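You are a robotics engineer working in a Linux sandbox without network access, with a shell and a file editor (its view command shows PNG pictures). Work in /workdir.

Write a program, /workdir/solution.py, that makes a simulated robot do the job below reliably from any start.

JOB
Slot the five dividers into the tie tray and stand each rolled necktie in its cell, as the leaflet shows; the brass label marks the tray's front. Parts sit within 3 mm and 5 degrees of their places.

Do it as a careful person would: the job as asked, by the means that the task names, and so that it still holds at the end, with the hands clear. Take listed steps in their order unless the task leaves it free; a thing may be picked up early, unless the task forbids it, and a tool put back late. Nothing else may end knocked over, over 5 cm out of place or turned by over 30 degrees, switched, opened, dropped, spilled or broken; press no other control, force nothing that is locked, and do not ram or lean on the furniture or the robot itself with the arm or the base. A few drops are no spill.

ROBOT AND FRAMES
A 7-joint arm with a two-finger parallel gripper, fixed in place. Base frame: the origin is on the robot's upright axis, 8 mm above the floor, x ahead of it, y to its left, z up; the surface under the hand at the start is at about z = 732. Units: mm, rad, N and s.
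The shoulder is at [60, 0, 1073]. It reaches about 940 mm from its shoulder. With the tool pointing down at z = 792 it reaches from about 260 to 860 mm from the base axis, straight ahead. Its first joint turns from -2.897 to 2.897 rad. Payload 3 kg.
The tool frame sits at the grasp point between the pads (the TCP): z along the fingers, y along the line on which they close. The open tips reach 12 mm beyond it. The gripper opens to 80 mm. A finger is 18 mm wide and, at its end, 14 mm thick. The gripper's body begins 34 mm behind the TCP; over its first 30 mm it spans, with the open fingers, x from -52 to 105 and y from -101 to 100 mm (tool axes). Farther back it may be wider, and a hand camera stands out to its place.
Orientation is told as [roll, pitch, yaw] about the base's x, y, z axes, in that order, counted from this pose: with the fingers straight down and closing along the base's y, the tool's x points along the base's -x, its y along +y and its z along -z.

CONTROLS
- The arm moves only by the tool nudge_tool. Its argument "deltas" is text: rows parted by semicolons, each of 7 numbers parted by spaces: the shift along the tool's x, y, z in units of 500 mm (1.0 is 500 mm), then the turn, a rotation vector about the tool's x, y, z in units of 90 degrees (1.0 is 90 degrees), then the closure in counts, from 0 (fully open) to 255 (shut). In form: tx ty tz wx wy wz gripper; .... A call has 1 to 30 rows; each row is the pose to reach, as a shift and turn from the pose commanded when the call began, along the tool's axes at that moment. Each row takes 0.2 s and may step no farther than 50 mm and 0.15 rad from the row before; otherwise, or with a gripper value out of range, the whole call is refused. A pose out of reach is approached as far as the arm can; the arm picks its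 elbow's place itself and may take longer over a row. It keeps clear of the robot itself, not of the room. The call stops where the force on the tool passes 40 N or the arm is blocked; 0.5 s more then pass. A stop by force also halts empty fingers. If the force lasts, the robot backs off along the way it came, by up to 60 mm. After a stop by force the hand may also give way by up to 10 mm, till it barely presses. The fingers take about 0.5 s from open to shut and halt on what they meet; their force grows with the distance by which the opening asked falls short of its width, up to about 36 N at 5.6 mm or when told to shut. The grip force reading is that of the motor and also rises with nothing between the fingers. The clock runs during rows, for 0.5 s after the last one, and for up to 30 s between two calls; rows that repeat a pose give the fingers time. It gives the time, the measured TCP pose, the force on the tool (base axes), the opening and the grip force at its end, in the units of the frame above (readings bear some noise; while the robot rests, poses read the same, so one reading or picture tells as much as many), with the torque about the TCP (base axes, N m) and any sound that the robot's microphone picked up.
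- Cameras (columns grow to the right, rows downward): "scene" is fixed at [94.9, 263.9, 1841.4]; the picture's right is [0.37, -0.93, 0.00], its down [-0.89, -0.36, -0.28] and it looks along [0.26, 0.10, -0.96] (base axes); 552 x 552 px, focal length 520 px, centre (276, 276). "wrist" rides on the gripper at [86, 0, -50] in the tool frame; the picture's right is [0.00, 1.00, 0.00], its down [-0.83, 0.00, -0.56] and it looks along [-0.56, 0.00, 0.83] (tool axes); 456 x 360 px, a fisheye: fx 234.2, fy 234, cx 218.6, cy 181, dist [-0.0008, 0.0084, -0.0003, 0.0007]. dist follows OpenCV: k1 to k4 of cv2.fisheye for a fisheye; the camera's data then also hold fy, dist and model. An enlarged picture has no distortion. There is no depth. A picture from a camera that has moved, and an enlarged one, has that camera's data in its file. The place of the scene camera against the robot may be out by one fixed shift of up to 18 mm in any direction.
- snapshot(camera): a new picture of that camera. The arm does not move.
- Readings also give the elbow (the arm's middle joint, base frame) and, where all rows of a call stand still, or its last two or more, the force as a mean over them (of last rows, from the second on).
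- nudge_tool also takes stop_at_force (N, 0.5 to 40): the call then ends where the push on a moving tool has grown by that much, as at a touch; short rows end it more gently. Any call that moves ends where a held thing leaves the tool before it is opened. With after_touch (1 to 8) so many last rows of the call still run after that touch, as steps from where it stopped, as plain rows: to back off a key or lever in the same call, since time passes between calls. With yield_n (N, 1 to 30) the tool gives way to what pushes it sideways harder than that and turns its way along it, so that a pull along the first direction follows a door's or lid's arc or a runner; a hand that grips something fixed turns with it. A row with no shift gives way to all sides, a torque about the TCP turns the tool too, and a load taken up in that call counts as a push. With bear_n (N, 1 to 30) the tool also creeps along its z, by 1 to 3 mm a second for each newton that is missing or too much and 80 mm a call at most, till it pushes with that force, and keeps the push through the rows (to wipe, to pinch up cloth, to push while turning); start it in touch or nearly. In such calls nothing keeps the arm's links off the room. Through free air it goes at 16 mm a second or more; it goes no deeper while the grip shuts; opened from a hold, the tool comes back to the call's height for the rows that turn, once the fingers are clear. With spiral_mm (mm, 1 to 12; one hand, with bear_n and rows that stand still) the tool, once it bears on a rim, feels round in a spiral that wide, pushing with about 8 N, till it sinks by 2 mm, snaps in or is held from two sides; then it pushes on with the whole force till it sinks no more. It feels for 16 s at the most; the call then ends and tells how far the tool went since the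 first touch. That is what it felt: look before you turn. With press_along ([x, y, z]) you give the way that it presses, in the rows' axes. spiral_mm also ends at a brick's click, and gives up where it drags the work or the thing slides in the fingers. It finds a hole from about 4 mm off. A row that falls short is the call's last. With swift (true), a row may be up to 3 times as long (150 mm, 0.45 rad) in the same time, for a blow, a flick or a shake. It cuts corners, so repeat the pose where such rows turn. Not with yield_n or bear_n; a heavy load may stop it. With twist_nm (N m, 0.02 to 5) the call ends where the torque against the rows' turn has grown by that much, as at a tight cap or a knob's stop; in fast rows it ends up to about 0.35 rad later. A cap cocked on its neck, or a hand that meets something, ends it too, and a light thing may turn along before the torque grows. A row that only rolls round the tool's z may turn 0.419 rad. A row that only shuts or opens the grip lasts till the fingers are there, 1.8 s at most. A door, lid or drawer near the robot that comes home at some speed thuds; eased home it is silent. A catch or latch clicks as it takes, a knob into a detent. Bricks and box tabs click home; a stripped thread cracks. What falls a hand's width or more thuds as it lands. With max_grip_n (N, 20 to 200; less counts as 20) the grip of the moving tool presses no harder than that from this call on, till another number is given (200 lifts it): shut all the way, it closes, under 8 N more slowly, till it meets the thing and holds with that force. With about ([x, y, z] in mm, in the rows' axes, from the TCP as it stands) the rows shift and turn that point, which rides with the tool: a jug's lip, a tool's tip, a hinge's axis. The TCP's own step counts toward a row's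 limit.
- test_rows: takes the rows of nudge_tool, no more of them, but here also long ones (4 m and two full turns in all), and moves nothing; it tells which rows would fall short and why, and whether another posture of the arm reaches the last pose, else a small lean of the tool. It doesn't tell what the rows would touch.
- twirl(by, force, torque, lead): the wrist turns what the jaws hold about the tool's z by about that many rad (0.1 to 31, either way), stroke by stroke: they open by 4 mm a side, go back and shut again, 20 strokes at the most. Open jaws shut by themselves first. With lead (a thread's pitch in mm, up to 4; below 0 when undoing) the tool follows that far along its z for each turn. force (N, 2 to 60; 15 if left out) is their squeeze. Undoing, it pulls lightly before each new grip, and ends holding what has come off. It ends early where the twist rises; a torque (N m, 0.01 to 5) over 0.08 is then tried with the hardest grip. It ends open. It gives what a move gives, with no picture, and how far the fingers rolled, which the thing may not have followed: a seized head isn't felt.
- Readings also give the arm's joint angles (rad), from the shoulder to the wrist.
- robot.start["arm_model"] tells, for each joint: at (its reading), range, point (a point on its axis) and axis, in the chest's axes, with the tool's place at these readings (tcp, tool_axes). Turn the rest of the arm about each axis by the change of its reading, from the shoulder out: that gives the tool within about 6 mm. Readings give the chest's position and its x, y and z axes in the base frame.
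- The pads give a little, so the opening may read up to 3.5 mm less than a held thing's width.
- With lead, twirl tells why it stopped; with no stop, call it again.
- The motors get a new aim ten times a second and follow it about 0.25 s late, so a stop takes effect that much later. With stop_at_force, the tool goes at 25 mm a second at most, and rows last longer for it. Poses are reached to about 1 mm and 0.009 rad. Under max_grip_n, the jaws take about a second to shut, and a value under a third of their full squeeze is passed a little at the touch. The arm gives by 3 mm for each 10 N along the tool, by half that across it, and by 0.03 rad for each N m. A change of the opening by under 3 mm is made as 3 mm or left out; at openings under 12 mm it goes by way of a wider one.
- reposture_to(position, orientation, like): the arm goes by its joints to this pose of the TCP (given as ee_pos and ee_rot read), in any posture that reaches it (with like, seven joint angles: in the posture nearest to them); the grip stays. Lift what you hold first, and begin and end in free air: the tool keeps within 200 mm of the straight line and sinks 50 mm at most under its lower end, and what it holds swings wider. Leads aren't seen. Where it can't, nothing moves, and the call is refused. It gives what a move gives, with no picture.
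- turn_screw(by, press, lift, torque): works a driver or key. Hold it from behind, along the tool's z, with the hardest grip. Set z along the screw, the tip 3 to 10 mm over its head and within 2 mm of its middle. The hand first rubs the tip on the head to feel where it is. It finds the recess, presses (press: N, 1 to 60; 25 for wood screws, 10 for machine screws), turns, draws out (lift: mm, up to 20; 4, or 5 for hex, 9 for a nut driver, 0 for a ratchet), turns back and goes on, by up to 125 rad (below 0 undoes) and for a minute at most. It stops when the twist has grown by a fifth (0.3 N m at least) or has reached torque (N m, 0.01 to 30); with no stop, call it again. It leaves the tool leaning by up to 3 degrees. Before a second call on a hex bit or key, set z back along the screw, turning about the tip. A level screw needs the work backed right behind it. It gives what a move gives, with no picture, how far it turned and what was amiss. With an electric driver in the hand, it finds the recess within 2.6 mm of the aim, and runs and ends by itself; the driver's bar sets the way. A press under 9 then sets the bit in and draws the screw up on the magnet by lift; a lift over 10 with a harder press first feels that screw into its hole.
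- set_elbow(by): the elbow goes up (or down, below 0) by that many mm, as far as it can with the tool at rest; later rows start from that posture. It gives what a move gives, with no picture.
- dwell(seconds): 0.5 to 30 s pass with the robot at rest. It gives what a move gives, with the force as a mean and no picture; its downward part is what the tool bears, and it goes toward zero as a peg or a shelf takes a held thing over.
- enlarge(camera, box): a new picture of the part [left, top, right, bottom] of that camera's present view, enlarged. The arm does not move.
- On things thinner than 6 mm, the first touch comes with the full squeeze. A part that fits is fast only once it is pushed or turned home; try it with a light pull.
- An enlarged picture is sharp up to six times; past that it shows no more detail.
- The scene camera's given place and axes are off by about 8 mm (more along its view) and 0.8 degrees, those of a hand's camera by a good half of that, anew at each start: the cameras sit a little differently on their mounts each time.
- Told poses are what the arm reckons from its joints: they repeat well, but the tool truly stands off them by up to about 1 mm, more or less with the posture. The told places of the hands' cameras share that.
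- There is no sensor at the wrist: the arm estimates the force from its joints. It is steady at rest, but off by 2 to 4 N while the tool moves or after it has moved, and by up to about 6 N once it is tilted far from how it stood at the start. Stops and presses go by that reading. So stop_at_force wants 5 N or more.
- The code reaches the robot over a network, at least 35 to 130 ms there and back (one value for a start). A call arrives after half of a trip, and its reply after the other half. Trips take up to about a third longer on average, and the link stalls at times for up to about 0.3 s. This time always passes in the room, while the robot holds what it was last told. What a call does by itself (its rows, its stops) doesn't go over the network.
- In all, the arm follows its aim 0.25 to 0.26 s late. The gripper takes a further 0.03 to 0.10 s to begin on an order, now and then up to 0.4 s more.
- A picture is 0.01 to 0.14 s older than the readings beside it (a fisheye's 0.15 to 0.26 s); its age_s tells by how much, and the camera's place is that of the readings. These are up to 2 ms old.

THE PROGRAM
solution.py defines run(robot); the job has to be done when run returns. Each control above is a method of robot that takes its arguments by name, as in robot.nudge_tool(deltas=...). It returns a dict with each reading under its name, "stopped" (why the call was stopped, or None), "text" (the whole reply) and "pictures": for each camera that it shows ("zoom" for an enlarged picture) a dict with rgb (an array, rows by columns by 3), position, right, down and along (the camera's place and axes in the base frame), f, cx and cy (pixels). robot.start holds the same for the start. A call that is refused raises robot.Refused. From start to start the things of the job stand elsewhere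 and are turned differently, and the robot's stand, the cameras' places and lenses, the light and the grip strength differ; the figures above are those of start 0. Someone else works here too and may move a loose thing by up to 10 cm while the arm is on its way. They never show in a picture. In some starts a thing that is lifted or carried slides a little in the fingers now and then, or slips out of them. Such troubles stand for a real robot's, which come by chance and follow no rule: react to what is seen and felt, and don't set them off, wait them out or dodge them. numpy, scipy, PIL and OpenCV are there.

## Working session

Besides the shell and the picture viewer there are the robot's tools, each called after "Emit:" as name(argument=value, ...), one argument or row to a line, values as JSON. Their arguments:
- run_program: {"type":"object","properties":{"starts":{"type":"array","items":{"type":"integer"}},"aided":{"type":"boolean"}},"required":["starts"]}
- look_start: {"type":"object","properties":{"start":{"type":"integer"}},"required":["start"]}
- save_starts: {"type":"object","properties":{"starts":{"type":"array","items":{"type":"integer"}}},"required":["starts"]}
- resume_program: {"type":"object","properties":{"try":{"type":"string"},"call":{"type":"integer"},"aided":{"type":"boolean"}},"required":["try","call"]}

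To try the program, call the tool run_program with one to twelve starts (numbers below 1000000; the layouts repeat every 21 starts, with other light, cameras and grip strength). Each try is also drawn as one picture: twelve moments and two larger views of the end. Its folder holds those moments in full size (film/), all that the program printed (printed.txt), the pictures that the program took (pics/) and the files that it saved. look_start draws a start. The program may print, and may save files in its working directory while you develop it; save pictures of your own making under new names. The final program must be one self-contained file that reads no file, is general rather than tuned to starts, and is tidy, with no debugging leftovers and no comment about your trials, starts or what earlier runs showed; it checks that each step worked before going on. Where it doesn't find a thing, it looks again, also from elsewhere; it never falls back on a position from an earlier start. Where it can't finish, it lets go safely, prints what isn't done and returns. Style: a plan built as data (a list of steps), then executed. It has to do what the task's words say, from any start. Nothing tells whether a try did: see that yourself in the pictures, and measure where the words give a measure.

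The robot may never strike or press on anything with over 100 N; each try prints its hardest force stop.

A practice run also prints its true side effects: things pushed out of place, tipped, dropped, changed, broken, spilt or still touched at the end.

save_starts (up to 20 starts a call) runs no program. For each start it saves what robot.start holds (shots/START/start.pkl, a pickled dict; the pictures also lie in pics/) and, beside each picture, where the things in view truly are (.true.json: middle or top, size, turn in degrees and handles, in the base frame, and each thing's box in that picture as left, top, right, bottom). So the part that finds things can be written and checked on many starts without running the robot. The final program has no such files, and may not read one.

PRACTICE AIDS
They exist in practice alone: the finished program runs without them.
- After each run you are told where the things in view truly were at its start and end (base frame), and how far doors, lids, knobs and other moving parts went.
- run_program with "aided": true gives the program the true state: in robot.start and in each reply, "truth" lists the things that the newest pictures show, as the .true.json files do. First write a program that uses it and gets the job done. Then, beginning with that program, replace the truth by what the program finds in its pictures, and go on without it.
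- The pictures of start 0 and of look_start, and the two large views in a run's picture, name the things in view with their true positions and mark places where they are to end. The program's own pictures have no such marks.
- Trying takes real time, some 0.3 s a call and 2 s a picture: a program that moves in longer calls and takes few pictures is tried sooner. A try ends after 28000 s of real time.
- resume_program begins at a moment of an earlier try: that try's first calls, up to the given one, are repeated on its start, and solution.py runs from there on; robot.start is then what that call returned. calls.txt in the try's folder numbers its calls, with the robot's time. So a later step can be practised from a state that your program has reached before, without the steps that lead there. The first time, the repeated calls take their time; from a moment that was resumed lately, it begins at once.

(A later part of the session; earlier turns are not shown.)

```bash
        self.travel(*self.vantages(apply(self.frames["tray"], [0, 0, RIM]), 260, [0, 1], 0.45, 0.1))
        self.sight("tray")
        for tie in TIES:
            if self.holder(tie) == "tray":
                self.check_tie(tie, 2.6, np.pi)
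        for tie in TIES:
            if self.holder(tie) != "tray":
                self.stand_tie(tie)

    def withdraw(self):
        self.travel(from_polar(self.ahead, 450, self.table + 300))

    def get_clear(self):
        """Notes whether the hand has lost its part, and raises it."""
        if self.held:
            self.arm.jaws(0)
            if self.arm.width < 1.5:
                log("LOST", self.held.name, S(self.arm.pose)[:3])  #dev
                self.lose(self.held)
        if not self.held:
            self.arm.jaws(max(self.arm.opening, min(self.arm.width + 12, TIE_OPENING)))
        if self.arm.aim[2, 3] < self.table + HOVER - 5:
            self.move(self.above(self.arm.aim), pace=5, stop_at_force=20)

    def regroup(self):
        """After a mishap: finds everything anew that may have been moved or have fallen."""
        self.get_clear()
        if self.known_table is None:
            return
        for part in self.parts_in("loose"):
            self.lose(part)
        save_state(self)  #dev
        self.find_again("tray")
        if any(self.holder(divider) != "tray" for divider in DIVIDERS):
            self.find_again("rack")
        for part in self.parts_in(None):
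            self.find_stray(part)
        self.find_ties()
        for part in self.parts_in(None):
            self.find_stray(part)

    def give_up(self):
        """Puts down what the hand holds and takes the hand away."""
        self.get_clear()
        part = self.held
        if part in TIES:
            self.park_tie(part)
        elif part:
            place = RIM_STANDS[0] @ sloping_pose(0 if self.arm.width > CAGE else np.pi / 2)
            place = max((place, turn(z=np.pi) @ place), key=lambda place: in_reach(self.hand_for(place)))
            self.travel(self.at_carry_height(self.hand_for(place)))
            self.lower(self.hand_for(place), 25)
            self.release("loose", self.frames["tray"] @ place)
        self.withdraw()


PLAN = [("look over the table", Job.survey, ()),
        *[(f"slot in the {divider.name}", Job.slot_divider, (divider,)) for divider in DIVIDERS[:-1]],
        ("put the rack back", Job.put_rack_back, ()),
        (f"slot in the {DIVIDERS[-1].name}", Job.slot_divider, (DIVIDERS[-1],)),
        *[(f"stand the {tie.name} in its cell", Job.stand_tie, (tie,)) for tie in TIES],
        ("check the filled tray", Job.inspect, ()),
        ("take the hand away", Job.withdraw, ())]
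ATTEMPTS = 6


def carry_out(job, title, action, arguments):
    """Tries a step until it has worked; False if it never does."""
    for attempt in range(ATTEMPTS):
        try:
            if attempt:
                job.regroup()
            action(job, *arguments)
            return True
        except (Trouble, job.arm.robot.Refused) as trouble:
            log("TROUBLE", trouble); trouble = str(trouble)[:75]  #dev
            print(f"{title}: {trouble}")
    return False


def run(robot):
    job = Job(robot)
    STATE["job"] = job  #dev
    for number, step in enumerate(PLAN):
        log("==", step[0])  #dev
        if not carry_out(job, *step):
            carry_out(job, "let go", Job.give_up, ())
            print("Not done:", "; ".join(title for title, _, _ in PLAN[number:]))
            return
    print("Done.")
E
python3 - <<'E'
p='/workdir/dev/devtail.py'; s=open(p).read()
a=s.index('def save_state')
s=s[:a]+'''FAULT = {"Divider": 0, "Tie": 0, "slide": 0, "left": 99}; RNG = np.random.default_rng()
def save_state(job):
    names = lambda d: {k.name: v for k, v in d.items()}
    d = {k: v for k, v in job.__dict__.items() if k not in ("arm", "rests", "tints", "last_seen", "grip_views", "known_table")}
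    arm = {k: v for k, v in job.arm.__dict__.items() if k not in ("robot",)}
    arm["lens"] = dict(arm["lens"], rgb=np.zeros_like(arm["lens"]["rgb"])); arm["reading"] = {k: v for k, v in arm["reading"].items() if k not in ("pictures", "truth")}
    pickle.dump((d, arm, names(job.rests), names(job.tints), names(job.last_seen), job.known_table.points), open(f"state{STATE['calls']}.pkl", "wb"))
def load_state(robot, blob):
    import base64, zlib
    d, arm, rests, tints, seen, points = pickle.loads(zlib.decompress(base64.b64decode(blob)))
    parts = {p.name: p for p in DIVIDERS + TIES}; back = lambda d: {parts[k]: v for k, v in d.items()}
    job = Job.__new__(Job); job.__dict__.update(d, rests=back(rests), tints=back(tints), last_seen=back(seen), grip_views=[], known_table=spatial.Delaunay(points))
    job.arm = Arm.__new__(Arm); job.arm.__dict__.update(arm, robot=robot); STATE["job"] = job
    return job
def maybe_slide(job):
    part = job.held; first = part not in STATE.setdefault("taken", set()); STATE["taken"].add(part)
    STATE["drop"] = RNG.uniform(25, 420) if first and FAULT["left"] > 0 and RNG.random() < FAULT[type(part).__name__] else None
    if first and RNG.random() < FAULT["slide"]:
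        step = step_pose([RNG.uniform(-3, 3), 0, -RNG.uniform(1, 8), 0, RNG.uniform(-.06, .06), 0]); log("INJECT slide", S(step))
        job.arm.jaws(job.arm.width + 10); job.move(job.arm.aim @ step, pace=3); job.arm.jaws(0)
class Spy:
    def __init__(self, robot): self.r = robot; self.start = robot.start; self.Refused = robot.Refused
    def __getattr__(self, name):
        def call(**k):
            dropped = False
            if name == "nudge_tool" and STATE.get("drop") and STATE["job"].held:
                rows = np.array([r.split() for r in k["deltas"].split(";")], float)
                way = np.cumsum(norm(np.diff(np.vstack([[0, 0, 0], rows[:, :3] * 500]), axis=0))); STATE["drop"], at = STATE["drop"] - way[-1], np.argmax(way > STATE["drop"])
                if STATE["drop"] <= 0:
                    rows = np.vstack([rows[:min(at + 2, 25)], np.tile(rows[min(at + 1, len(rows) - 1, 24)], (5, 1))]); rows[at:-3, 6] = round(255 * (1 - (STATE["job"].arm.width + 9) / 80))
                    k = {"deltas": "; ".join(" ".join(f"{v:.7f}" for v in r[:6]) + f" {int(r[6])}" for r in rows)}; dropped = True; STATE["drop"] = None; FAULT["left"] -= 1
            t = time.time(); out = getattr(self.r, name)(**k); STATE["calls"] += 1; STATE.setdefault("T", {}).setdefault(name, []).append(time.time() - t)
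            if dropped: out["stopped"] = "INJECTED"
            if out.get("truth"): STATE["truth"] = out["truth"]
            if out.get("stopped") or any(w in out["text"] for w in ("thud", "click", "sound")): log("!!", name, out.get("ee_pos"), out.get("ft_force"), str(out.get("stopped"))[:70], "thud" * ("thud" in out["text"]))
            return out
        return call
_run = run
def run(robot):
    try: _run(Spy(robot))
    finally:
        log("real", time.time() - STATE["t0"], "cpu", time.process_time(), {k: (len(v), round(sum(v))) for k, v in STATE["T"].items()})
        pickle.dump(KEPT, open("data.pkl", "wb"))
'''
s=s.replace('x.__dict__ | {','{a: b for a, b in x.__dict__.items() if a != "soft"} | {')
open(p,'w').write(s)
E
cat > dev/cfg.py <<'E'
FAULT.update(Divider=0.7, left=3); PLAN = PLAN[:7]; ATTEMPTS = 2
E
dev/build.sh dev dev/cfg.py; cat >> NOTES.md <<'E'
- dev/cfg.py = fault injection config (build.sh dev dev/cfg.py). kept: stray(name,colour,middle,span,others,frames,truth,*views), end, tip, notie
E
```

```text
(no output)
```

Emit:
run_program(
  starts=[13,14,15,16],
  aided=true,
)

```text
start 13: the program ran to its end; ended at 156 s after 134 calls; force stops 0; side effects: none; picture: runs/019_start13/film.png
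truly, at the start (base frame, mm): tie tray middle [487.0, 437.0, 769.0], turned -50.0 degrees; long divider middle [383.0, 750.0, 772.0], turned -62.0 degrees; long divider middle [426.0, 772.0, 772.0], turned -62.0 degrees; short divider middle [255.0, 683.0, 772.0], turned -62.0 degrees; short divider middle [298.0, 706.0, 772.0], turned -62.0 degrees; short divider middle [340.0, 728.0, 772.0], turned -62.0 degrees; rolled necktie middle [786.0, 123.0, 780.0], turned 64.0 degrees; rolled necktie middle [541.0, 235.0, 780.0], turned 22.0 degrees; rolled necktie middle [671.0, 266.0, 780.0], turned -157.0 degrees; rolled necktie middle [379.0, 301.0, 780.0], turned -49.0 degrees; rolled necktie middle [801.0, 1.0, 780.0], turned -87.0 degrees; rolled necktie middle [782.0, 353.0, 780.0], turned 124.0 degrees; rolled necktie middle [642.0, 173.0, 780.0], turned 129.0 degrees; rolled necktie middle [657.0, 502.0, 780.0], turned 115.0 degrees; rolled necktie middle [734.0, 189.0, 780.0], turned 96.0 degrees; rolled necktie middle [668.0, 80.0, 780.0], turned 92.0 degrees
truly, at the end (base frame, mm): tie tray middle [487.0, 437.0, 769.0], turned -50.0 degrees; long divider middle [426.0, 645.0, 780.0], turned -59.0 degrees; long divider middle [425.0, 772.0, 772.0], turned -62.0 degrees; short divider middle [255.0, 684.0, 772.0], turned -62.0 degrees; short divider middle [297.0, 706.0, 772.0], turned -62.0 degrees; short divider middle [340.0, 728.0, 772.0], turned -62.0 degrees; rolled necktie middle [786.0, 123.0, 780.0], turned 64.0 degrees; rolled necktie middle [541.0, 235.0, 780.0], turned 22.0 degrees; rolled necktie middle [671.0, 266.0, 780.0], turned -157.0 degrees; rolled necktie middle [379.0, 301.0, 780.0], turned -49.0 degrees; rolled necktie middle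 [801.0, 1.0, 780.0], turned -87.0 degrees; rolled necktie middle [782.0, 353.0, 780.0], turned 124.0 degrees; rolled necktie middle [642.0, 173.0, 780.0], turned 129.0 degrees; rolled necktie middle [657.0, 502.0, 780.0], turned 115.0 degrees; rolled necktie middle [734.0, 189.0, 780.0], turned 96.0 degrees; rolled necktie middle [668.0, 80.0, 780.0], turned 92.0 degrees
slot in the back long divider: the arm was stopped on its way (INJECTED)
slot in the back long divider: the hand has no room to take the fallen back long divider
Not done: slot in the back long divider; slot in the front long divider; slot in the left short divider; slot in the middle short divider; put the rack back; slot in the right short divider

start 14: the program ran to its end; ended at 284 s after 210 calls; force stops 0; side effects: none; picture: runs/019_start14/film.png
truly, at the start (base frame, mm): tie tray middle [518.0, 280.0, 749.0], turned -50.0 degrees; long divider middle [321.0, 584.0, 752.0], turned -40.0 degrees; long divider middle [352.0, 621.0, 752.0], turned -40.0 degrees; short divider middle [229.0, 473.0, 752.0], turned -40.0 degrees; short divider middle [260.0, 510.0, 752.0], turned -40.0 degrees; short divider middle [290.0, 547.0, 752.0], turned -40.0 degrees; rolled necktie middle [784.0, 152.0, 760.0], turned -176.0 degrees; rolled necktie middle [768.0, -70.0, 760.0], turned -91.0 degrees; rolled necktie middle [634.0, 113.0, 760.0], turned -156.0 degrees; rolled necktie middle [450.0, 111.0, 760.0], turned 146.0 degrees; rolled necktie middle [633.0, -11.0, 760.0], turned 139.0 degrees; rolled necktie middle [880.0, 26.0, 760.0], turned 31.0 degrees; rolled necktie middle [579.0, 53.0, 760.0], turned 162.0 degrees; rolled necktie middle [943.0, 158.0, 760.0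], turned 51.0 degrees; rolled necktie middle [660.0, -97.0, 760.0], turned -127.0 degrees; rolled necktie middle [680.0, 368.0, 760.0], turned -53.0 degrees
truly, at the end (base frame, mm): tie tray middle [517.0, 280.0, 749.0], turned -50.0 degrees; long divider middle [544.0, 302.0, 752.0], turned -50.0 degrees; long divider middle [518.0, 268.0, 784.0], turned -140.0 degrees; short divider middle [230.0, 474.0, 752.0], turned -39.0 degrees; short divider middle [261.0, 510.0, 752.0], turned -39.0 degrees; short divider middle [292.0, 548.0, 752.0], turned -39.0 degrees; rolled necktie middle [784.0, 152.0, 760.0], turned -176.0 degrees; rolled necktie middle [768.0, -70.0, 760.0], turned -91.0 degrees; rolled necktie middle [634.0, 113.0, 760.0], turned -156.0 degrees; rolled necktie middle [450.0, 111.0, 760.0], turned 146.0 degrees; rolled necktie middle [633.0, -11.0, 760.0], turned 139.0 degrees; rolled necktie middle [880.0, 26.0, 760.0], turned 31.0 degrees; rolled necktie middle [579.0, 53.0, 760.0], turned 162.0 degrees; rolled necktie middle [943.0, 158.0, 760.0], turned 51.0 degrees; rolled necktie middle [660.0, -97.0, 760.0], turned -127.0 degrees; rolled necktie middle [680.0, 368.0, 760.0], turned -53.0 degrees
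slot in the front long divider: the arm was stopped on its way (INJECTED)
slot in the front long divider: the hand was stopped (stopped in row 4: the force on the tool changed by as
Not done: slot in the front long divider; slot in the left short divider; slot in the middle short divider; put the rack back; slot in the right short divider

start 15: the program ran to its end; ended at 564 s after 403 calls; force stops 0; side effects: none; picture: runs/019_start15/film.png
truly, at the start (base frame, mm): tie tray middle [313.0, 538.0, 751.0], turned -51.0 degrees; long divider middle [124.0, 794.0, 754.0], turned -48.0 degrees; long divider middle [160.0, 826.0, 754.0], turned -48.0 degrees; short divider middle [16.0, 698.0, 754.0], turned -48.0 degrees; short divider middle [52.0, 730.0, 754.0], turned -48.0 degrees; short divider middle [88.0, 762.0, 754.0], turned -48.0 degrees; rolled necktie middle [778.0, 348.0, 762.0], turned -3.0 degrees; rolled necktie middle [415.0, 228.0, 762.0], turned -127.0 degrees; rolled necktie middle [648.0, 396.0, 762.0], turned -34.0 degrees; rolled necktie middle [514.0, 431.0, 762.0], turned -152.0 degrees; rolled necktie middle [443.0, 313.0, 762.0], turned -58.0 degrees; rolled necktie middle [731.0, 197.0, 762.0], turned 91.0 degrees; rolled necktie middle [314.0, 288.0, 762.0], turned -35.0 degrees; rolled necktie middle [583.0, 491.0, 762.0], turned 174.0 degrees; rolled necktie middle [526.0, 167.0, 762.0], turned -162.0 degrees; rolled necktie middle [253.0, 343.0, 762.0], turned -125.0 degrees
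truly, at the end (base frame, mm): tie tray middle [313.0, 534.0, 751.0], turned -51.0 degrees; long divider middle [340.0, 556.0, 754.0], turned -51.0 degrees; long divider middle [287.0, 513.0, 754.0], turned -51.0 degrees; short divider middle [3.0, 687.0, 754.0], turned -48.0 degrees; short divider middle [39.0, 719.0, 754.0], turned -48.0 degrees; short divider middle [271.0, 587.0, 754.0], turned -141.0 degrees; rolled necktie middle [778.0, 348.0, 762.0], turned -3.0 degrees; rolled necktie middle [415.0, 228.0, 762.0], turned -127.0 degrees; rolled necktie middle [648.0, 396.0, 762.0], turned -34.0 degrees; rolled necktie middle [514.0, 431.0, 762.0], turned -152.0 degrees; rolled necktie middle [443.0, 313.0, 762.0], turned -58.0 degrees; rolled necktie middle [731.0, 197.0, 762.0], turned 91.0 degrees; rolled necktie middle [314.0, 288.0, 762.0], turned -35.0 degrees; rolled necktie middle [583.0, 491.0, 762.0], turned 174.0 degrees; rolled necktie middle [526.0, 167.0, 762.0], turned -162.0 degrees; rolled necktie middle [253.0, 343.0, 762.0], turned -125.0 degrees
slot in the back long divider: the hand was stopped (INJECTED)
slot in the left short divider: the hand was stopped (INJECTED)
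slot in the left short divider: the left short divider was not found
Not done: slot in the left short divider; slot in the middle short divider; put the rack back; slot in the right short divider

start 16: the program ran to its end; ended at 238 s after 176 calls; force stops 0; side effects: none; picture: runs/019_start16/film.png
truly, at the start (base frame, mm): tie tray middle [605.0, -108.0, 767.0], turned -130.0 degrees; long divider middle [895.0, 57.0, 770.0], turned -148.0 degrees; long divider middle [920.0, 16.0, 770.0], turned -148.0 degrees; short divider middle [819.0, 179.0, 770.0], turned -148.0 degrees; short divider middle [844.0, 138.0, 770.0], turned -148.0 degrees; short divider middle [869.0, 98.0, 770.0], turned -148.0 degrees; rolled necktie middle [493.0, -399.0, 778.0], turned 10.0 degrees; rolled necktie middle [229.0, -400.0, 778.0], turned 38.0 degrees; rolled necktie middle [718.0, -216.0, 778.0], turned -52.0 degrees; rolled necktie middle [533.0, -307.0, 778.0], turned 20.0 degrees; rolled necktie middle [367.0, -178.0, 778.0], turned -147.0 degrees; rolled necktie middle [380.0, -517.0, 778.0], turned -128.0 degrees; rolled necktie middle [429.0, -227.0, 778.0], turned -125.0 degrees; rolled necktie middle [653.0, -307.0, 778.0], turned -157.0 degrees; rolled necktie middle [365.0, -377.0, 778.0], turned 109.0 degrees; rolled necktie middle [655.0, -546.0, 778.0], turned 159.0 degrees
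truly, at the end (base frame, mm): tie tray middle [602.0, -111.0, 767.0], turned -131.0 degrees; long divider middle [631.0, -129.0, 786.0], turned -129.0 degrees; long divider middle [920.0, 16.0, 770.0], turned -148.0 degrees; short divider middle [819.0, 179.0, 770.0], turned -148.0 degrees; short divider middle [845.0, 138.0, 770.0], turned -148.0 degrees; short divider middle [870.0, 97.0, 770.0], turned -148.0 degrees; rolled necktie middle [493.0, -399.0, 778.0], turned 10.0 degrees; rolled necktie middle [229.0, -400.0, 778.0], turned 38.0 degrees; rolled necktie middle [718.0, -216.0, 778.0], turned -52.0 degrees; rolled necktie middle [533.0, -307.0, 778.0], turned 20.0 degrees; rolled necktie middle [367.0, -178.0, 778.0], turned -147.0 degrees; rolled necktie middle [380.0, -517.0, 778.0], turned -128.0 degrees; rolled necktie middle [429.0, -227.0, 778.0], turned -125.0 degrees; rolled necktie middle [653.0, -307.0, 778.0], turned -157.0 degrees; rolled necktie middle [365.0, -377.0, 778.0], turned 109.0 degrees; rolled necktie middle [655.0, -546.0, 778.0], turned 159.0 degrees
slot in the back long divider: the arm was stopped on its way (INJECTED)
slot in the back long divider: the back long divider does not sit in its slots
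Not done: slot in the back long divider; slot in the front long divider; slot in the left short divider; slot in the middle short divider; put the rack back; slot in the right short divider
```

```bash
cd /workdir && ls dev runs | head -80 && wc -l dev/p*.py
```

```text
dev:
base0.py
build.sh
cal.pkl
cfg.py
collect.py
devtail.py
ds.py
mont.py
p1_geometry.py
p2_parts.py
p3_arm.py
p4_vision.py
p5_things.py
p5b_strays.py
p6_bench.py
p7_job.py
x1.py

runs:
002_start1
004_start13
005_start13
006_start13
007_start20
008_start105
008_start106
009_start107
009_start108
009_start109
009_start110
009_start111
009_start112
009_start113
009_start114
009_start115
009_start127
010_start116
010_start117
010_start118
010_start119
010_start120
010_start121
010_start122
010_start123
010_start124
010_start125
014_start0
014_start2
015_start0
016_start0
017_start1
017_start2
017_start3
017_start4
017_start5
017_start6
017_start7
017_start8
018_start1
018_start10
018_start11
018_start12
018_start2
018_start3
018_start4
018_start5
018_start6
018_start7
018_start8
018_start9
019_start13
019_start14
019_start15
019_start16
  111 dev/p1_geometry.py
   67 dev/p2_parts.py
  240 dev/p3_arm.py
  172 dev/p4_vision.py
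  166 dev/p5_things.py
  111 dev/p5b_strays.py
  331 dev/p6_bench.py
  543 dev/p7_job.py
 1741 total
```

```bash
cd /workdir && cat dev/p1_geometry.py dev/p2_parts.py dev/p3_arm.py
```

```text
import collections
import functools
import itertools

import cv2
import numpy as np
from scipy import ndimage, optimize, spatial
from scipy.spatial.transform import Rotation


class Trouble(Exception):
    """A step did not work out."""


# ---------------------------------------------------------------- geometry (poses are 4 x 4, mm)

def shift(x=0.0, y=0.0, z=0.0):
    pose = np.eye(4)
    pose[:3, 3] = x, y, z
    return pose


def turn(x=0.0, y=0.0, z=0.0):
    pose = np.eye(4)
    pose[:3, :3] = cv2.Rodrigues(np.array([x, y, z], float))[0]
    return pose


def step_pose(step):
    return shift(*step[:3]) @ turn(*step[3:])


def pose_step(pose):
    return np.r_[pose[:3, 3], Rotation.from_matrix(pose[:3, :3]).as_rotvec()]


def inv(pose):
    return np.linalg.inv(pose)


def apply(pose, points):
    return np.asarray(points, float) @ pose[:3, :3].T + pose[:3, 3]


def yaw_of(pose):
    return np.arctan2(pose[1, 0], pose[0, 0])


def wrap(angle):
    return (angle + np.pi) % (2 * np.pi) - np.pi


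def norm(vectors):
    return np.linalg.norm(vectors, axis=-1)


def unit(vectors):
    return vectors / np.maximum(norm(vectors), 1e-9)[..., None]


def square_grid(half, cell):
    axis = np.arange(-round(half / cell), round(half / cell) + 1) * cell
    x, y = np.meshgrid(axis, axis)
    return np.stack([x, y, 0 * x], -1)


def blur(image, sigma):
    return cv2.GaussianBlur(image.astype(np.float32), (0, 0), sigma)


def placed(shape, pose):
    return [box.at(pose) for box in shape]


class Box:
    """A block between two corners of a frame."""

    def __init__(self, low, high, frame=np.eye(4)):
        self.half = np.abs(np.subtract(high, low)) / 2
        self.pose = frame @ shift(*np.add(low, high) / 2)

    def at(self, frame):
        return type(self)(-self.half, self.half, frame @ self.pose)

    def distance(self, points):
        gap = np.abs(apply(inv(self.pose), points)) - self.half
        return norm(np.maximum(gap, 0)) + np.minimum(gap.max(-1), 0)

    def hides(self, eye, points, margin):
        back = inv(self.pose)
        start = apply(back, eye)
        ray = apply(back, points) - start + 1e-9
        one, other = (-self.half - margin - start) / ray, (self.half + margin - start) / ray
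        enter, leave = np.minimum(one, other).max(-1), np.maximum(one, other).min(-1)
        return (enter < leave) & (enter < 1) & (leave > 0)

    def skin(self, spacing):
        axes = [np.linspace(-h, h, int(np.ceil(2 * h / spacing)) + 1) for h in self.half]
        grid = np.stack(np.meshgrid(*axes), -1).reshape(-1, 3)
        return apply(self.pose, grid[(np.abs(grid) > self.half - 1e-6).any(1)])


class Drum(Box):
    """The cylinder about z that fills a block."""

    def distance(self, points):
        local = apply(inv(self.pose), points)
        gap = np.stack([norm(local[..., :2]), np.abs(local[..., 2])], -1) - self.half[1:]
        return norm(np.maximum(gap, 0)) + np.minimum(gap.max(-1), 0)


# ---------------------------------------------------------------- the kit

RIM, FLOOR = 38.0, 6.0                      # heights of the tray's rim and floor over the table
INNER = (134.0, 100.0)                      # half sizes of the tray's inside; its front is at -y
SLOT_GAP = 4.8
CELL = 68.0
DIVIDER_HEIGHT = 32.0
TIE_RADIUS, TIE_HEIGHT = 25.0, 60.0


def tray_boxes():
    boxes = []
    for quarter in range(4):
        side = turn(z=quarter * np.pi / 2)
        near, half = INNER[quarter % 2], INNER[1 - quarter % 2] + 8
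        boxes += [Box((near, -half, FLOOR + 1), (near + 8, half, RIM), side),
                  Box((near + 7, -half, 0), (near + 8, half, FLOOR + 1), side)]
        for slot in ((-34, 34), (-68, 0, 68))[quarter % 2]:
            boxes += [Box((near - 5, slot + way * SLOT_GAP / 2, FLOOR + 1),
                          (near, slot + way * (SLOT_GAP / 2 + 4), RIM), side) for way in (-1, 1)]
    return boxes


TRAY = tray_boxes()
WALLS = [box for box in TRAY if box.half[1] > 50]
RACK = [box for side in (-1, 1) for box in (Box((side * 58, -117.5, 0), (side * 82, 117.5, 18)),
                                            Box((-58, side * 97, 0), (58, side * 117.5, 5)))]


class Divider:
    """Its frame lies in the middle of its lower edge, x along it."""

    def __init__(self, name, rack_y, slot):
        self.name = f"{name} divider"
        self.length, self.notches = ((267, [(-68, 0, 24), (0, 0, 24), (68, 0, 24)]) if "long" in name
                                     else (199, [(-34, 0, 8), (34, 0, 8)]))
        self.box = Box((-self.length / 2, -2, 0), (self.length / 2, 2, DIVIDER_HEIGHT))
        self.in_rack = shift(0, rack_y, 6)
        self.in_tray = shift(z=FLOOR) @ slot


DIVIDERS = [Divider("back long", 48, shift(y=34)),
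            Divider("front long", 96, shift(y=-34)),
            Divider("left short", 0, shift(x=-68) @ turn(z=np.pi / 2)),
            Divider("middle short", -48, turn(z=np.pi / 2)),
            Divider("right short", -96, shift(x=68) @ turn(z=np.pi / 2))]


class Tie:
    """Its frame lies in the middle of its top; its tint is the log of its colour over the table's."""

    def __init__(self, colour, tint, place):
        self.name, self.tint = f"{colour} tie", np.array(tint)
        self.box = Drum((-TIE_RADIUS, -TIE_RADIUS, -TIE_HEIGHT), (TIE_RADIUS, TIE_RADIUS, 0))
        self.in_tray = shift(CELL * (place % 4 - 1.5), CELL * (1 - place // 4), FLOOR + TIE_HEIGHT)


# As the leaflet shows them: row by row from the back, each row from the left, all tails to the left.
TIES = [Tie(colour, tint, place) for place, (colour, tint) in enumerate([
    ("red", (-0.08, -1.05, -0.95)), ("orange", (0.16, -0.43, -1.17)),
    ("yellow", (0.22, 0.08, -0.98)), ("green", (-0.98, -0.33, -0.82)),
    ("teal", (-1.10, -0.20, -0.11)), ("blue", (-1.03, -0.76, -0.11)),
    ("purple", (-0.37, -0.76, -0.03)), ("pink", (0.23, -0.21, 0.00)),
    ("white", (0.20, 0.22, 0.21)), ("grey", (-0.24, -0.21, -0.15)),
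    ("brown", (-0.28, -0.62, -0.85))])]


# ---------------------------------------------------------------- the arm and its cameras

SHOULDER = np.array([60.0, 0.0, 1073.0])
DOWN = np.diag([-1.0, 1.0, -1.0, 1.0])      # fingers down, closing along y
SPIN_MIDDLE, SPIN_RANGE = 0.87, 2.5         # the hand's turn against the arm's direction
FULL_OPEN = 80.0
WRIST_RADIUS = 58.0


def bearing(point):
    return np.arctan2(point[1] - SHOULDER[1], point[0] - SHOULDER[0])


def to_polar(pose):
    """Bearing, radius, height, lean (two numbers) and spin of a tool pose, seen from the shoulder."""
    angle = bearing(pose[:3, 3])
    local = turn(z=-angle) @ pose @ DOWN
    lean = unit(np.cross([0, 0, 1], local[:3, 2])) * np.arccos(np.clip(local[2, 2], -1, 1))
    spin = SPIN_MIDDLE + wrap(yaw_of(turn(*-lean) @ local) - SPIN_MIDDLE)
    return np.array([angle, norm(pose[:2, 3] - SHOULDER[:2]), pose[2, 3], lean[0], lean[1], spin])


def from_polar(angle, radius, height, lean_x=0.0, lean_y=0.0, spin=0.0):
    return (shift(*SHOULDER[:2]) @ turn(z=angle) @ shift(radius, 0, height)
            @ turn(lean_x, lean_y) @ turn(z=spin) @ DOWN)


def arc(origin, goal):
    """Poses that lead round the shoulder to the goal, starting and ending gently."""
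    start, end = to_polar(origin), to_polar(goal)
    change = np.abs(end - start)
    length = norm([change[0] * max(start[1], end[1]), change[1], change[2]])
    angle = (abs((end - start)[[0, 5]].sum()) + norm(change[3:5])
             + change[0] * max(norm(start[3:5]), norm(end[3:5])))
    count = int(max(length / 40, angle / 0.135)) + 3
    speed = np.minimum(np.minimum(np.arange(count), np.arange(count)[::-1]) + 1, 3)
    return [from_polar(*(start + share * (end - start))) for share in np.cumsum(speed) / speed.sum()]


def wrist_of(pose):
    """Where the forearm ends: behind the tool and set off toward the shoulder."""
    along, back = pose[:3, 2], SHOULDER - pose[:3, 3]
    return pose[:3, 3] - 207.0 * along + 88.0 * unit(back - (back @ along) * along)


def reach_left(pose):
    return 719.0 - norm(wrist_of(pose) - SHOULDER)


def in_reach(pose, spare=0.0):
    polar = to_polar(pose)
    return reach_left(pose) > 3 and polar[1] > 225 and abs(polar[5] - SPIN_MIDDLE) < SPIN_RANGE - spare


def told_pose(picture):
    pose = shift(*picture["position"])
    axes = np.column_stack([picture["right"], picture["down"], picture["along"]])
    pose[:3, :3] = Rotation.from_matrix(axes).as_matrix()
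    return pose


class View:
    """An undistorted picture with the place it was taken from."""

    def __init__(self, picture, correction, tool=None, blinds=()):
        self.rgb = np.asarray(picture["rgb"], np.float32)
        self.told = told_pose(picture)
        self.pose = self.told @ correction
        self.f = picture["f"]
        self.centre = np.array([picture["cx"], picture["cy"]]) - 0.5
        self.tool = tool
        self.blinds = list(blinds)

    @property
    def eye(self):
        return self.pose[:3, 3]

    def soft(self):
        return blur(logs(self.rgb), 0.8)

    def project(self, points):
        local = (points - self.eye) @ self.pose[:3, :3]
        return self.f * local[..., :2] / np.maximum(local[..., 2:], 1e-3) + self.centre

    def inside(self, pixels):
        within = (pixels > 1) & (pixels < len(self.rgb) - 2)
        return within[..., 0] & within[..., 1]

    def shows(self, points, others=()):
        clear = self.inside(self.project(points))
        for box in [*others, *self.blinds]:
            clear &= ~box.hides(self.eye, points, 0.0)
        return clear

    def sample(self, pixels, image=None):
        grids = np.array_split(np.clip(pixels, -1e4, 1e4).astype(np.float32), len(pixels) // 30000 + 1)
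        return np.concatenate([cv2.remap(self.rgb if image is None else image, grid, None, cv2.INTER_LINEAR,
                                         borderMode=cv2.BORDER_REPLICATE) for grid in grids])

    def on_level(self, pixels, height):
        flat = (np.asarray(pixels, float) - self.centre) / self.f
        rays = np.concatenate([flat, np.ones_like(flat[..., :1])], -1) @ self.pose[:3, :3].T
        return self.eye + rays * ((height - self.eye[2]) / np.minimum(rays[..., 2:], -0.2))

    def flatten(self, frame, half, cell):
        """The picture laid on the xy plane of a frame: colours, where they are valid, and the points."""
        points = apply(frame, square_grid(half, cell))
        pixels = self.project(points)
        shrink = cell * self.f / norm(frame[:3, 3] - self.eye)
        image = blur(self.rgb, 0.4 * shrink) if shrink > 1.3 else self.rgb
        return self.sample(pixels, image), self.shows(points), points


class Arm:
    """Moves the tool through poses of the base frame and takes pictures."""

    def __init__(self, robot):
        self.robot = robot
        self.reading = robot.start
        self.lens = robot.start["pictures"]["wrist"]
        self.aim = self.pose
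        self.aim_readings = 3
        self.opening = FULL_OPEN
        self.mount = inv(self.pose) @ told_pose(self.lens)
        self.correction = np.eye(4)

    @property
    def pose(self):
        pose = shift(*self.reading["ee_pos"])
        pose[:3, :3] = Rotation.from_euler("xyz", self.reading["ee_rot"]).as_matrix()
        return pose @ DOWN

    @property
    def width(self):
        return self.reading["gripper_width"]

    def rows(self, poses):
        closure = round(255 * (1 - self.opening / FULL_OPEN))
        steps = np.array([pose_step(inv(self.aim) @ pose) for pose in poses])
        for before, rotation in zip(steps[:, 3:], steps[1:, 3:]):
            rotation += unit(rotation) * 2 * np.pi * round((before - rotation) @ unit(rotation) / (2 * np.pi))
        steps /= np.repeat([500, np.pi / 2], 3)
        return "; ".join(" ".join(f"{v:.7f}" for v in step) + f" {closure}" for step in steps)

    def send(self, poses, free=True, **options):
        """Runs one row per pose; returns why the arm stopped early, or None."""
        for first in range(0, len(poses), 30):
            part = poses[first:first + 30]
            self.reading = self.robot.nudge_tool(deltas=self.rows(part), **options)
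            miss = pose_step(inv(part[-1]) @ self.pose)
            short = "out of reach" in self.reading["text"] or norm(miss[:3]) > 14 or norm(miss[3:]) > 0.12
            if self.reading["stopped"] or short:
                self.aim, self.aim_readings = self.pose, 0
                return self.reading["stopped"] or "it fell short"
            self.aim = part[-1]
        if free:
            # Rows count from the commanded pose, which is not told: average it from the readings.
            self.aim_readings = min(self.aim_readings + 1, 12)
            self.aim = self.aim @ step_pose(pose_step(inv(self.aim) @ self.pose) / self.aim_readings)
        return None

    def line(self, *goals, pace=25.0, **options):
        """Straight moves from goal to goal, at pace mm a row."""
        poses, here = [], self.aim
        for goal in goals:
            step = pose_step(inv(here) @ goal)
            count = int(max(norm(step[:3]) / pace, norm(step[3:]) / min(0.12, 0.03 * pace))) + 1
            poses += [here @ step_pose(step * (i + 1) / count) for i in range(count)]
            here = goal
        return self.send(poses + [here] * 2, **options)

    def can_follow(self, poses):
        sparse = poses[::-1][::len(poses) // 30 + 2][::-1]
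        text = self.robot.test_rows(deltas=self.rows(sparse))["text"]
        if "fall short" in text: log("TEST", self.reading["joint angles"], to_polar(poses[0]), to_polar(poses[-1]), len(sparse), text[:600])  #dev
        return "fall short" not in text

    def raise_elbow(self):
        """Turns of the hand swing the elbow aside; this brings it back over the arm's line."""
        wrist, elbow = wrist_of(self.pose) - SHOULDER, self.reading["elbow"] - SHOULDER
        if abs(elbow @ unit(np.cross(wrist, [0, 0, 1]))) > 60:
            before = self.reading  #dev
            self.reading = self.robot.set_elbow(by=300)
            log("  elbow", before["joint angles"], self.reading["joint angles"], self.reading["clock"] - before["clock"], S(inv(self.aim) @ self.pose))  #dev

    def jaws(self, opening):
        self.opening = opening
        self.send([self.aim] * 3, free=False)

    @property
    def camera(self):
        """The wrist camera's true seat in the tool frame."""
        return self.mount @ self.correction

    def window(self, low, high):
        """An enlarged wrist picture between two corners, given as tangents of the angle off the camera's axis."""
        low, high = np.clip([low, high], (-1.3, -1.1), (1.3, 0.75))
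        corners = np.array([[(x, y) for x in (low[0], high[0])] for y in (low[1], high[1])])
        pixels = unit(corners) * np.arctan(norm(corners))[..., None] * self.lens["f"] + [self.lens["cx"], self.lens["cy"]]
        size = np.array(self.lens["rgb"].shape[1::-1])
        first = np.clip(np.floor([pixels[:, 0, 0].max(), pixels[0, :, 1].max()]), 0, size - 12)
        last = np.clip(np.ceil([pixels[:, 1, 0].min(), pixels[1, :, 1].min()]), first + 12, size)
        picture = self.robot.enlarge(camera="wrist", box=[int(v) for v in (*first, *last)])["pictures"]["zoom"]
        tool = told_pose(picture) @ inv(self.mount)
        return View(picture, self.correction, tool, placed(hand_boxes(self.width)[:5], tool))

    def look(self, points):
        """An enlarged wrist picture that covers the points, as far as they are in view."""
        local = apply(inv(self.pose @ self.camera), points).reshape(-1, 3)
        flat = local[:, :2] / np.maximum(local[:, 2:], 1)
        return self.window(flat.min(0), flat.max(0))


def hand_boxes(opening):
    """Finger tips, finger roots, body, the block on its back, the camera and the wrist (tool frame)."""
    gap = opening / 2
    boxes = [Box((-9.5, side * gap, -14), (9.5, side * (gap + 15), 12)) for side in (-1, 1)]
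    boxes += [Box((-11, side * gap, -36), (11, side * (gap + 27), -14)) for side in (-1, 1)]
    return boxes + [Box((-26, -102, -105), (26, 102, -34)), Box((-52, -20, -105), (-26, 20, -55)),
                    Box((60, -20, -110), (107, 20, -32)), Drum((-60, -60, -290), (60, 60, -105))]


@functools.lru_cache
def hand_skin(opening):
    return np.concatenate([box.skin(min(0.6 * box.half.min() + 1, 22)) for box in hand_boxes(opening)])


def clearance(poses, skin, boxes):
    """For each pose, how far its skin points stay from the boxes (30 mm at most)."""
    poses = np.array(poses)
    points = skin @ poses[:, :3, :3].transpose(0, 2, 1) + poses[:, None, :3, 3]
    least = np.full(points.shape[:2], 30.0)
    for box in boxes:
        span = np.abs(box.pose[:3, :3]) @ box.half + 30
        near = np.logical_and.reduce([np.abs(points[..., i] - box.pose[i, 3]) < span[i] for i in range(3)])
        least[near] = np.minimum(least[near], box.distance(points[near]))
    return least.min(1)
```

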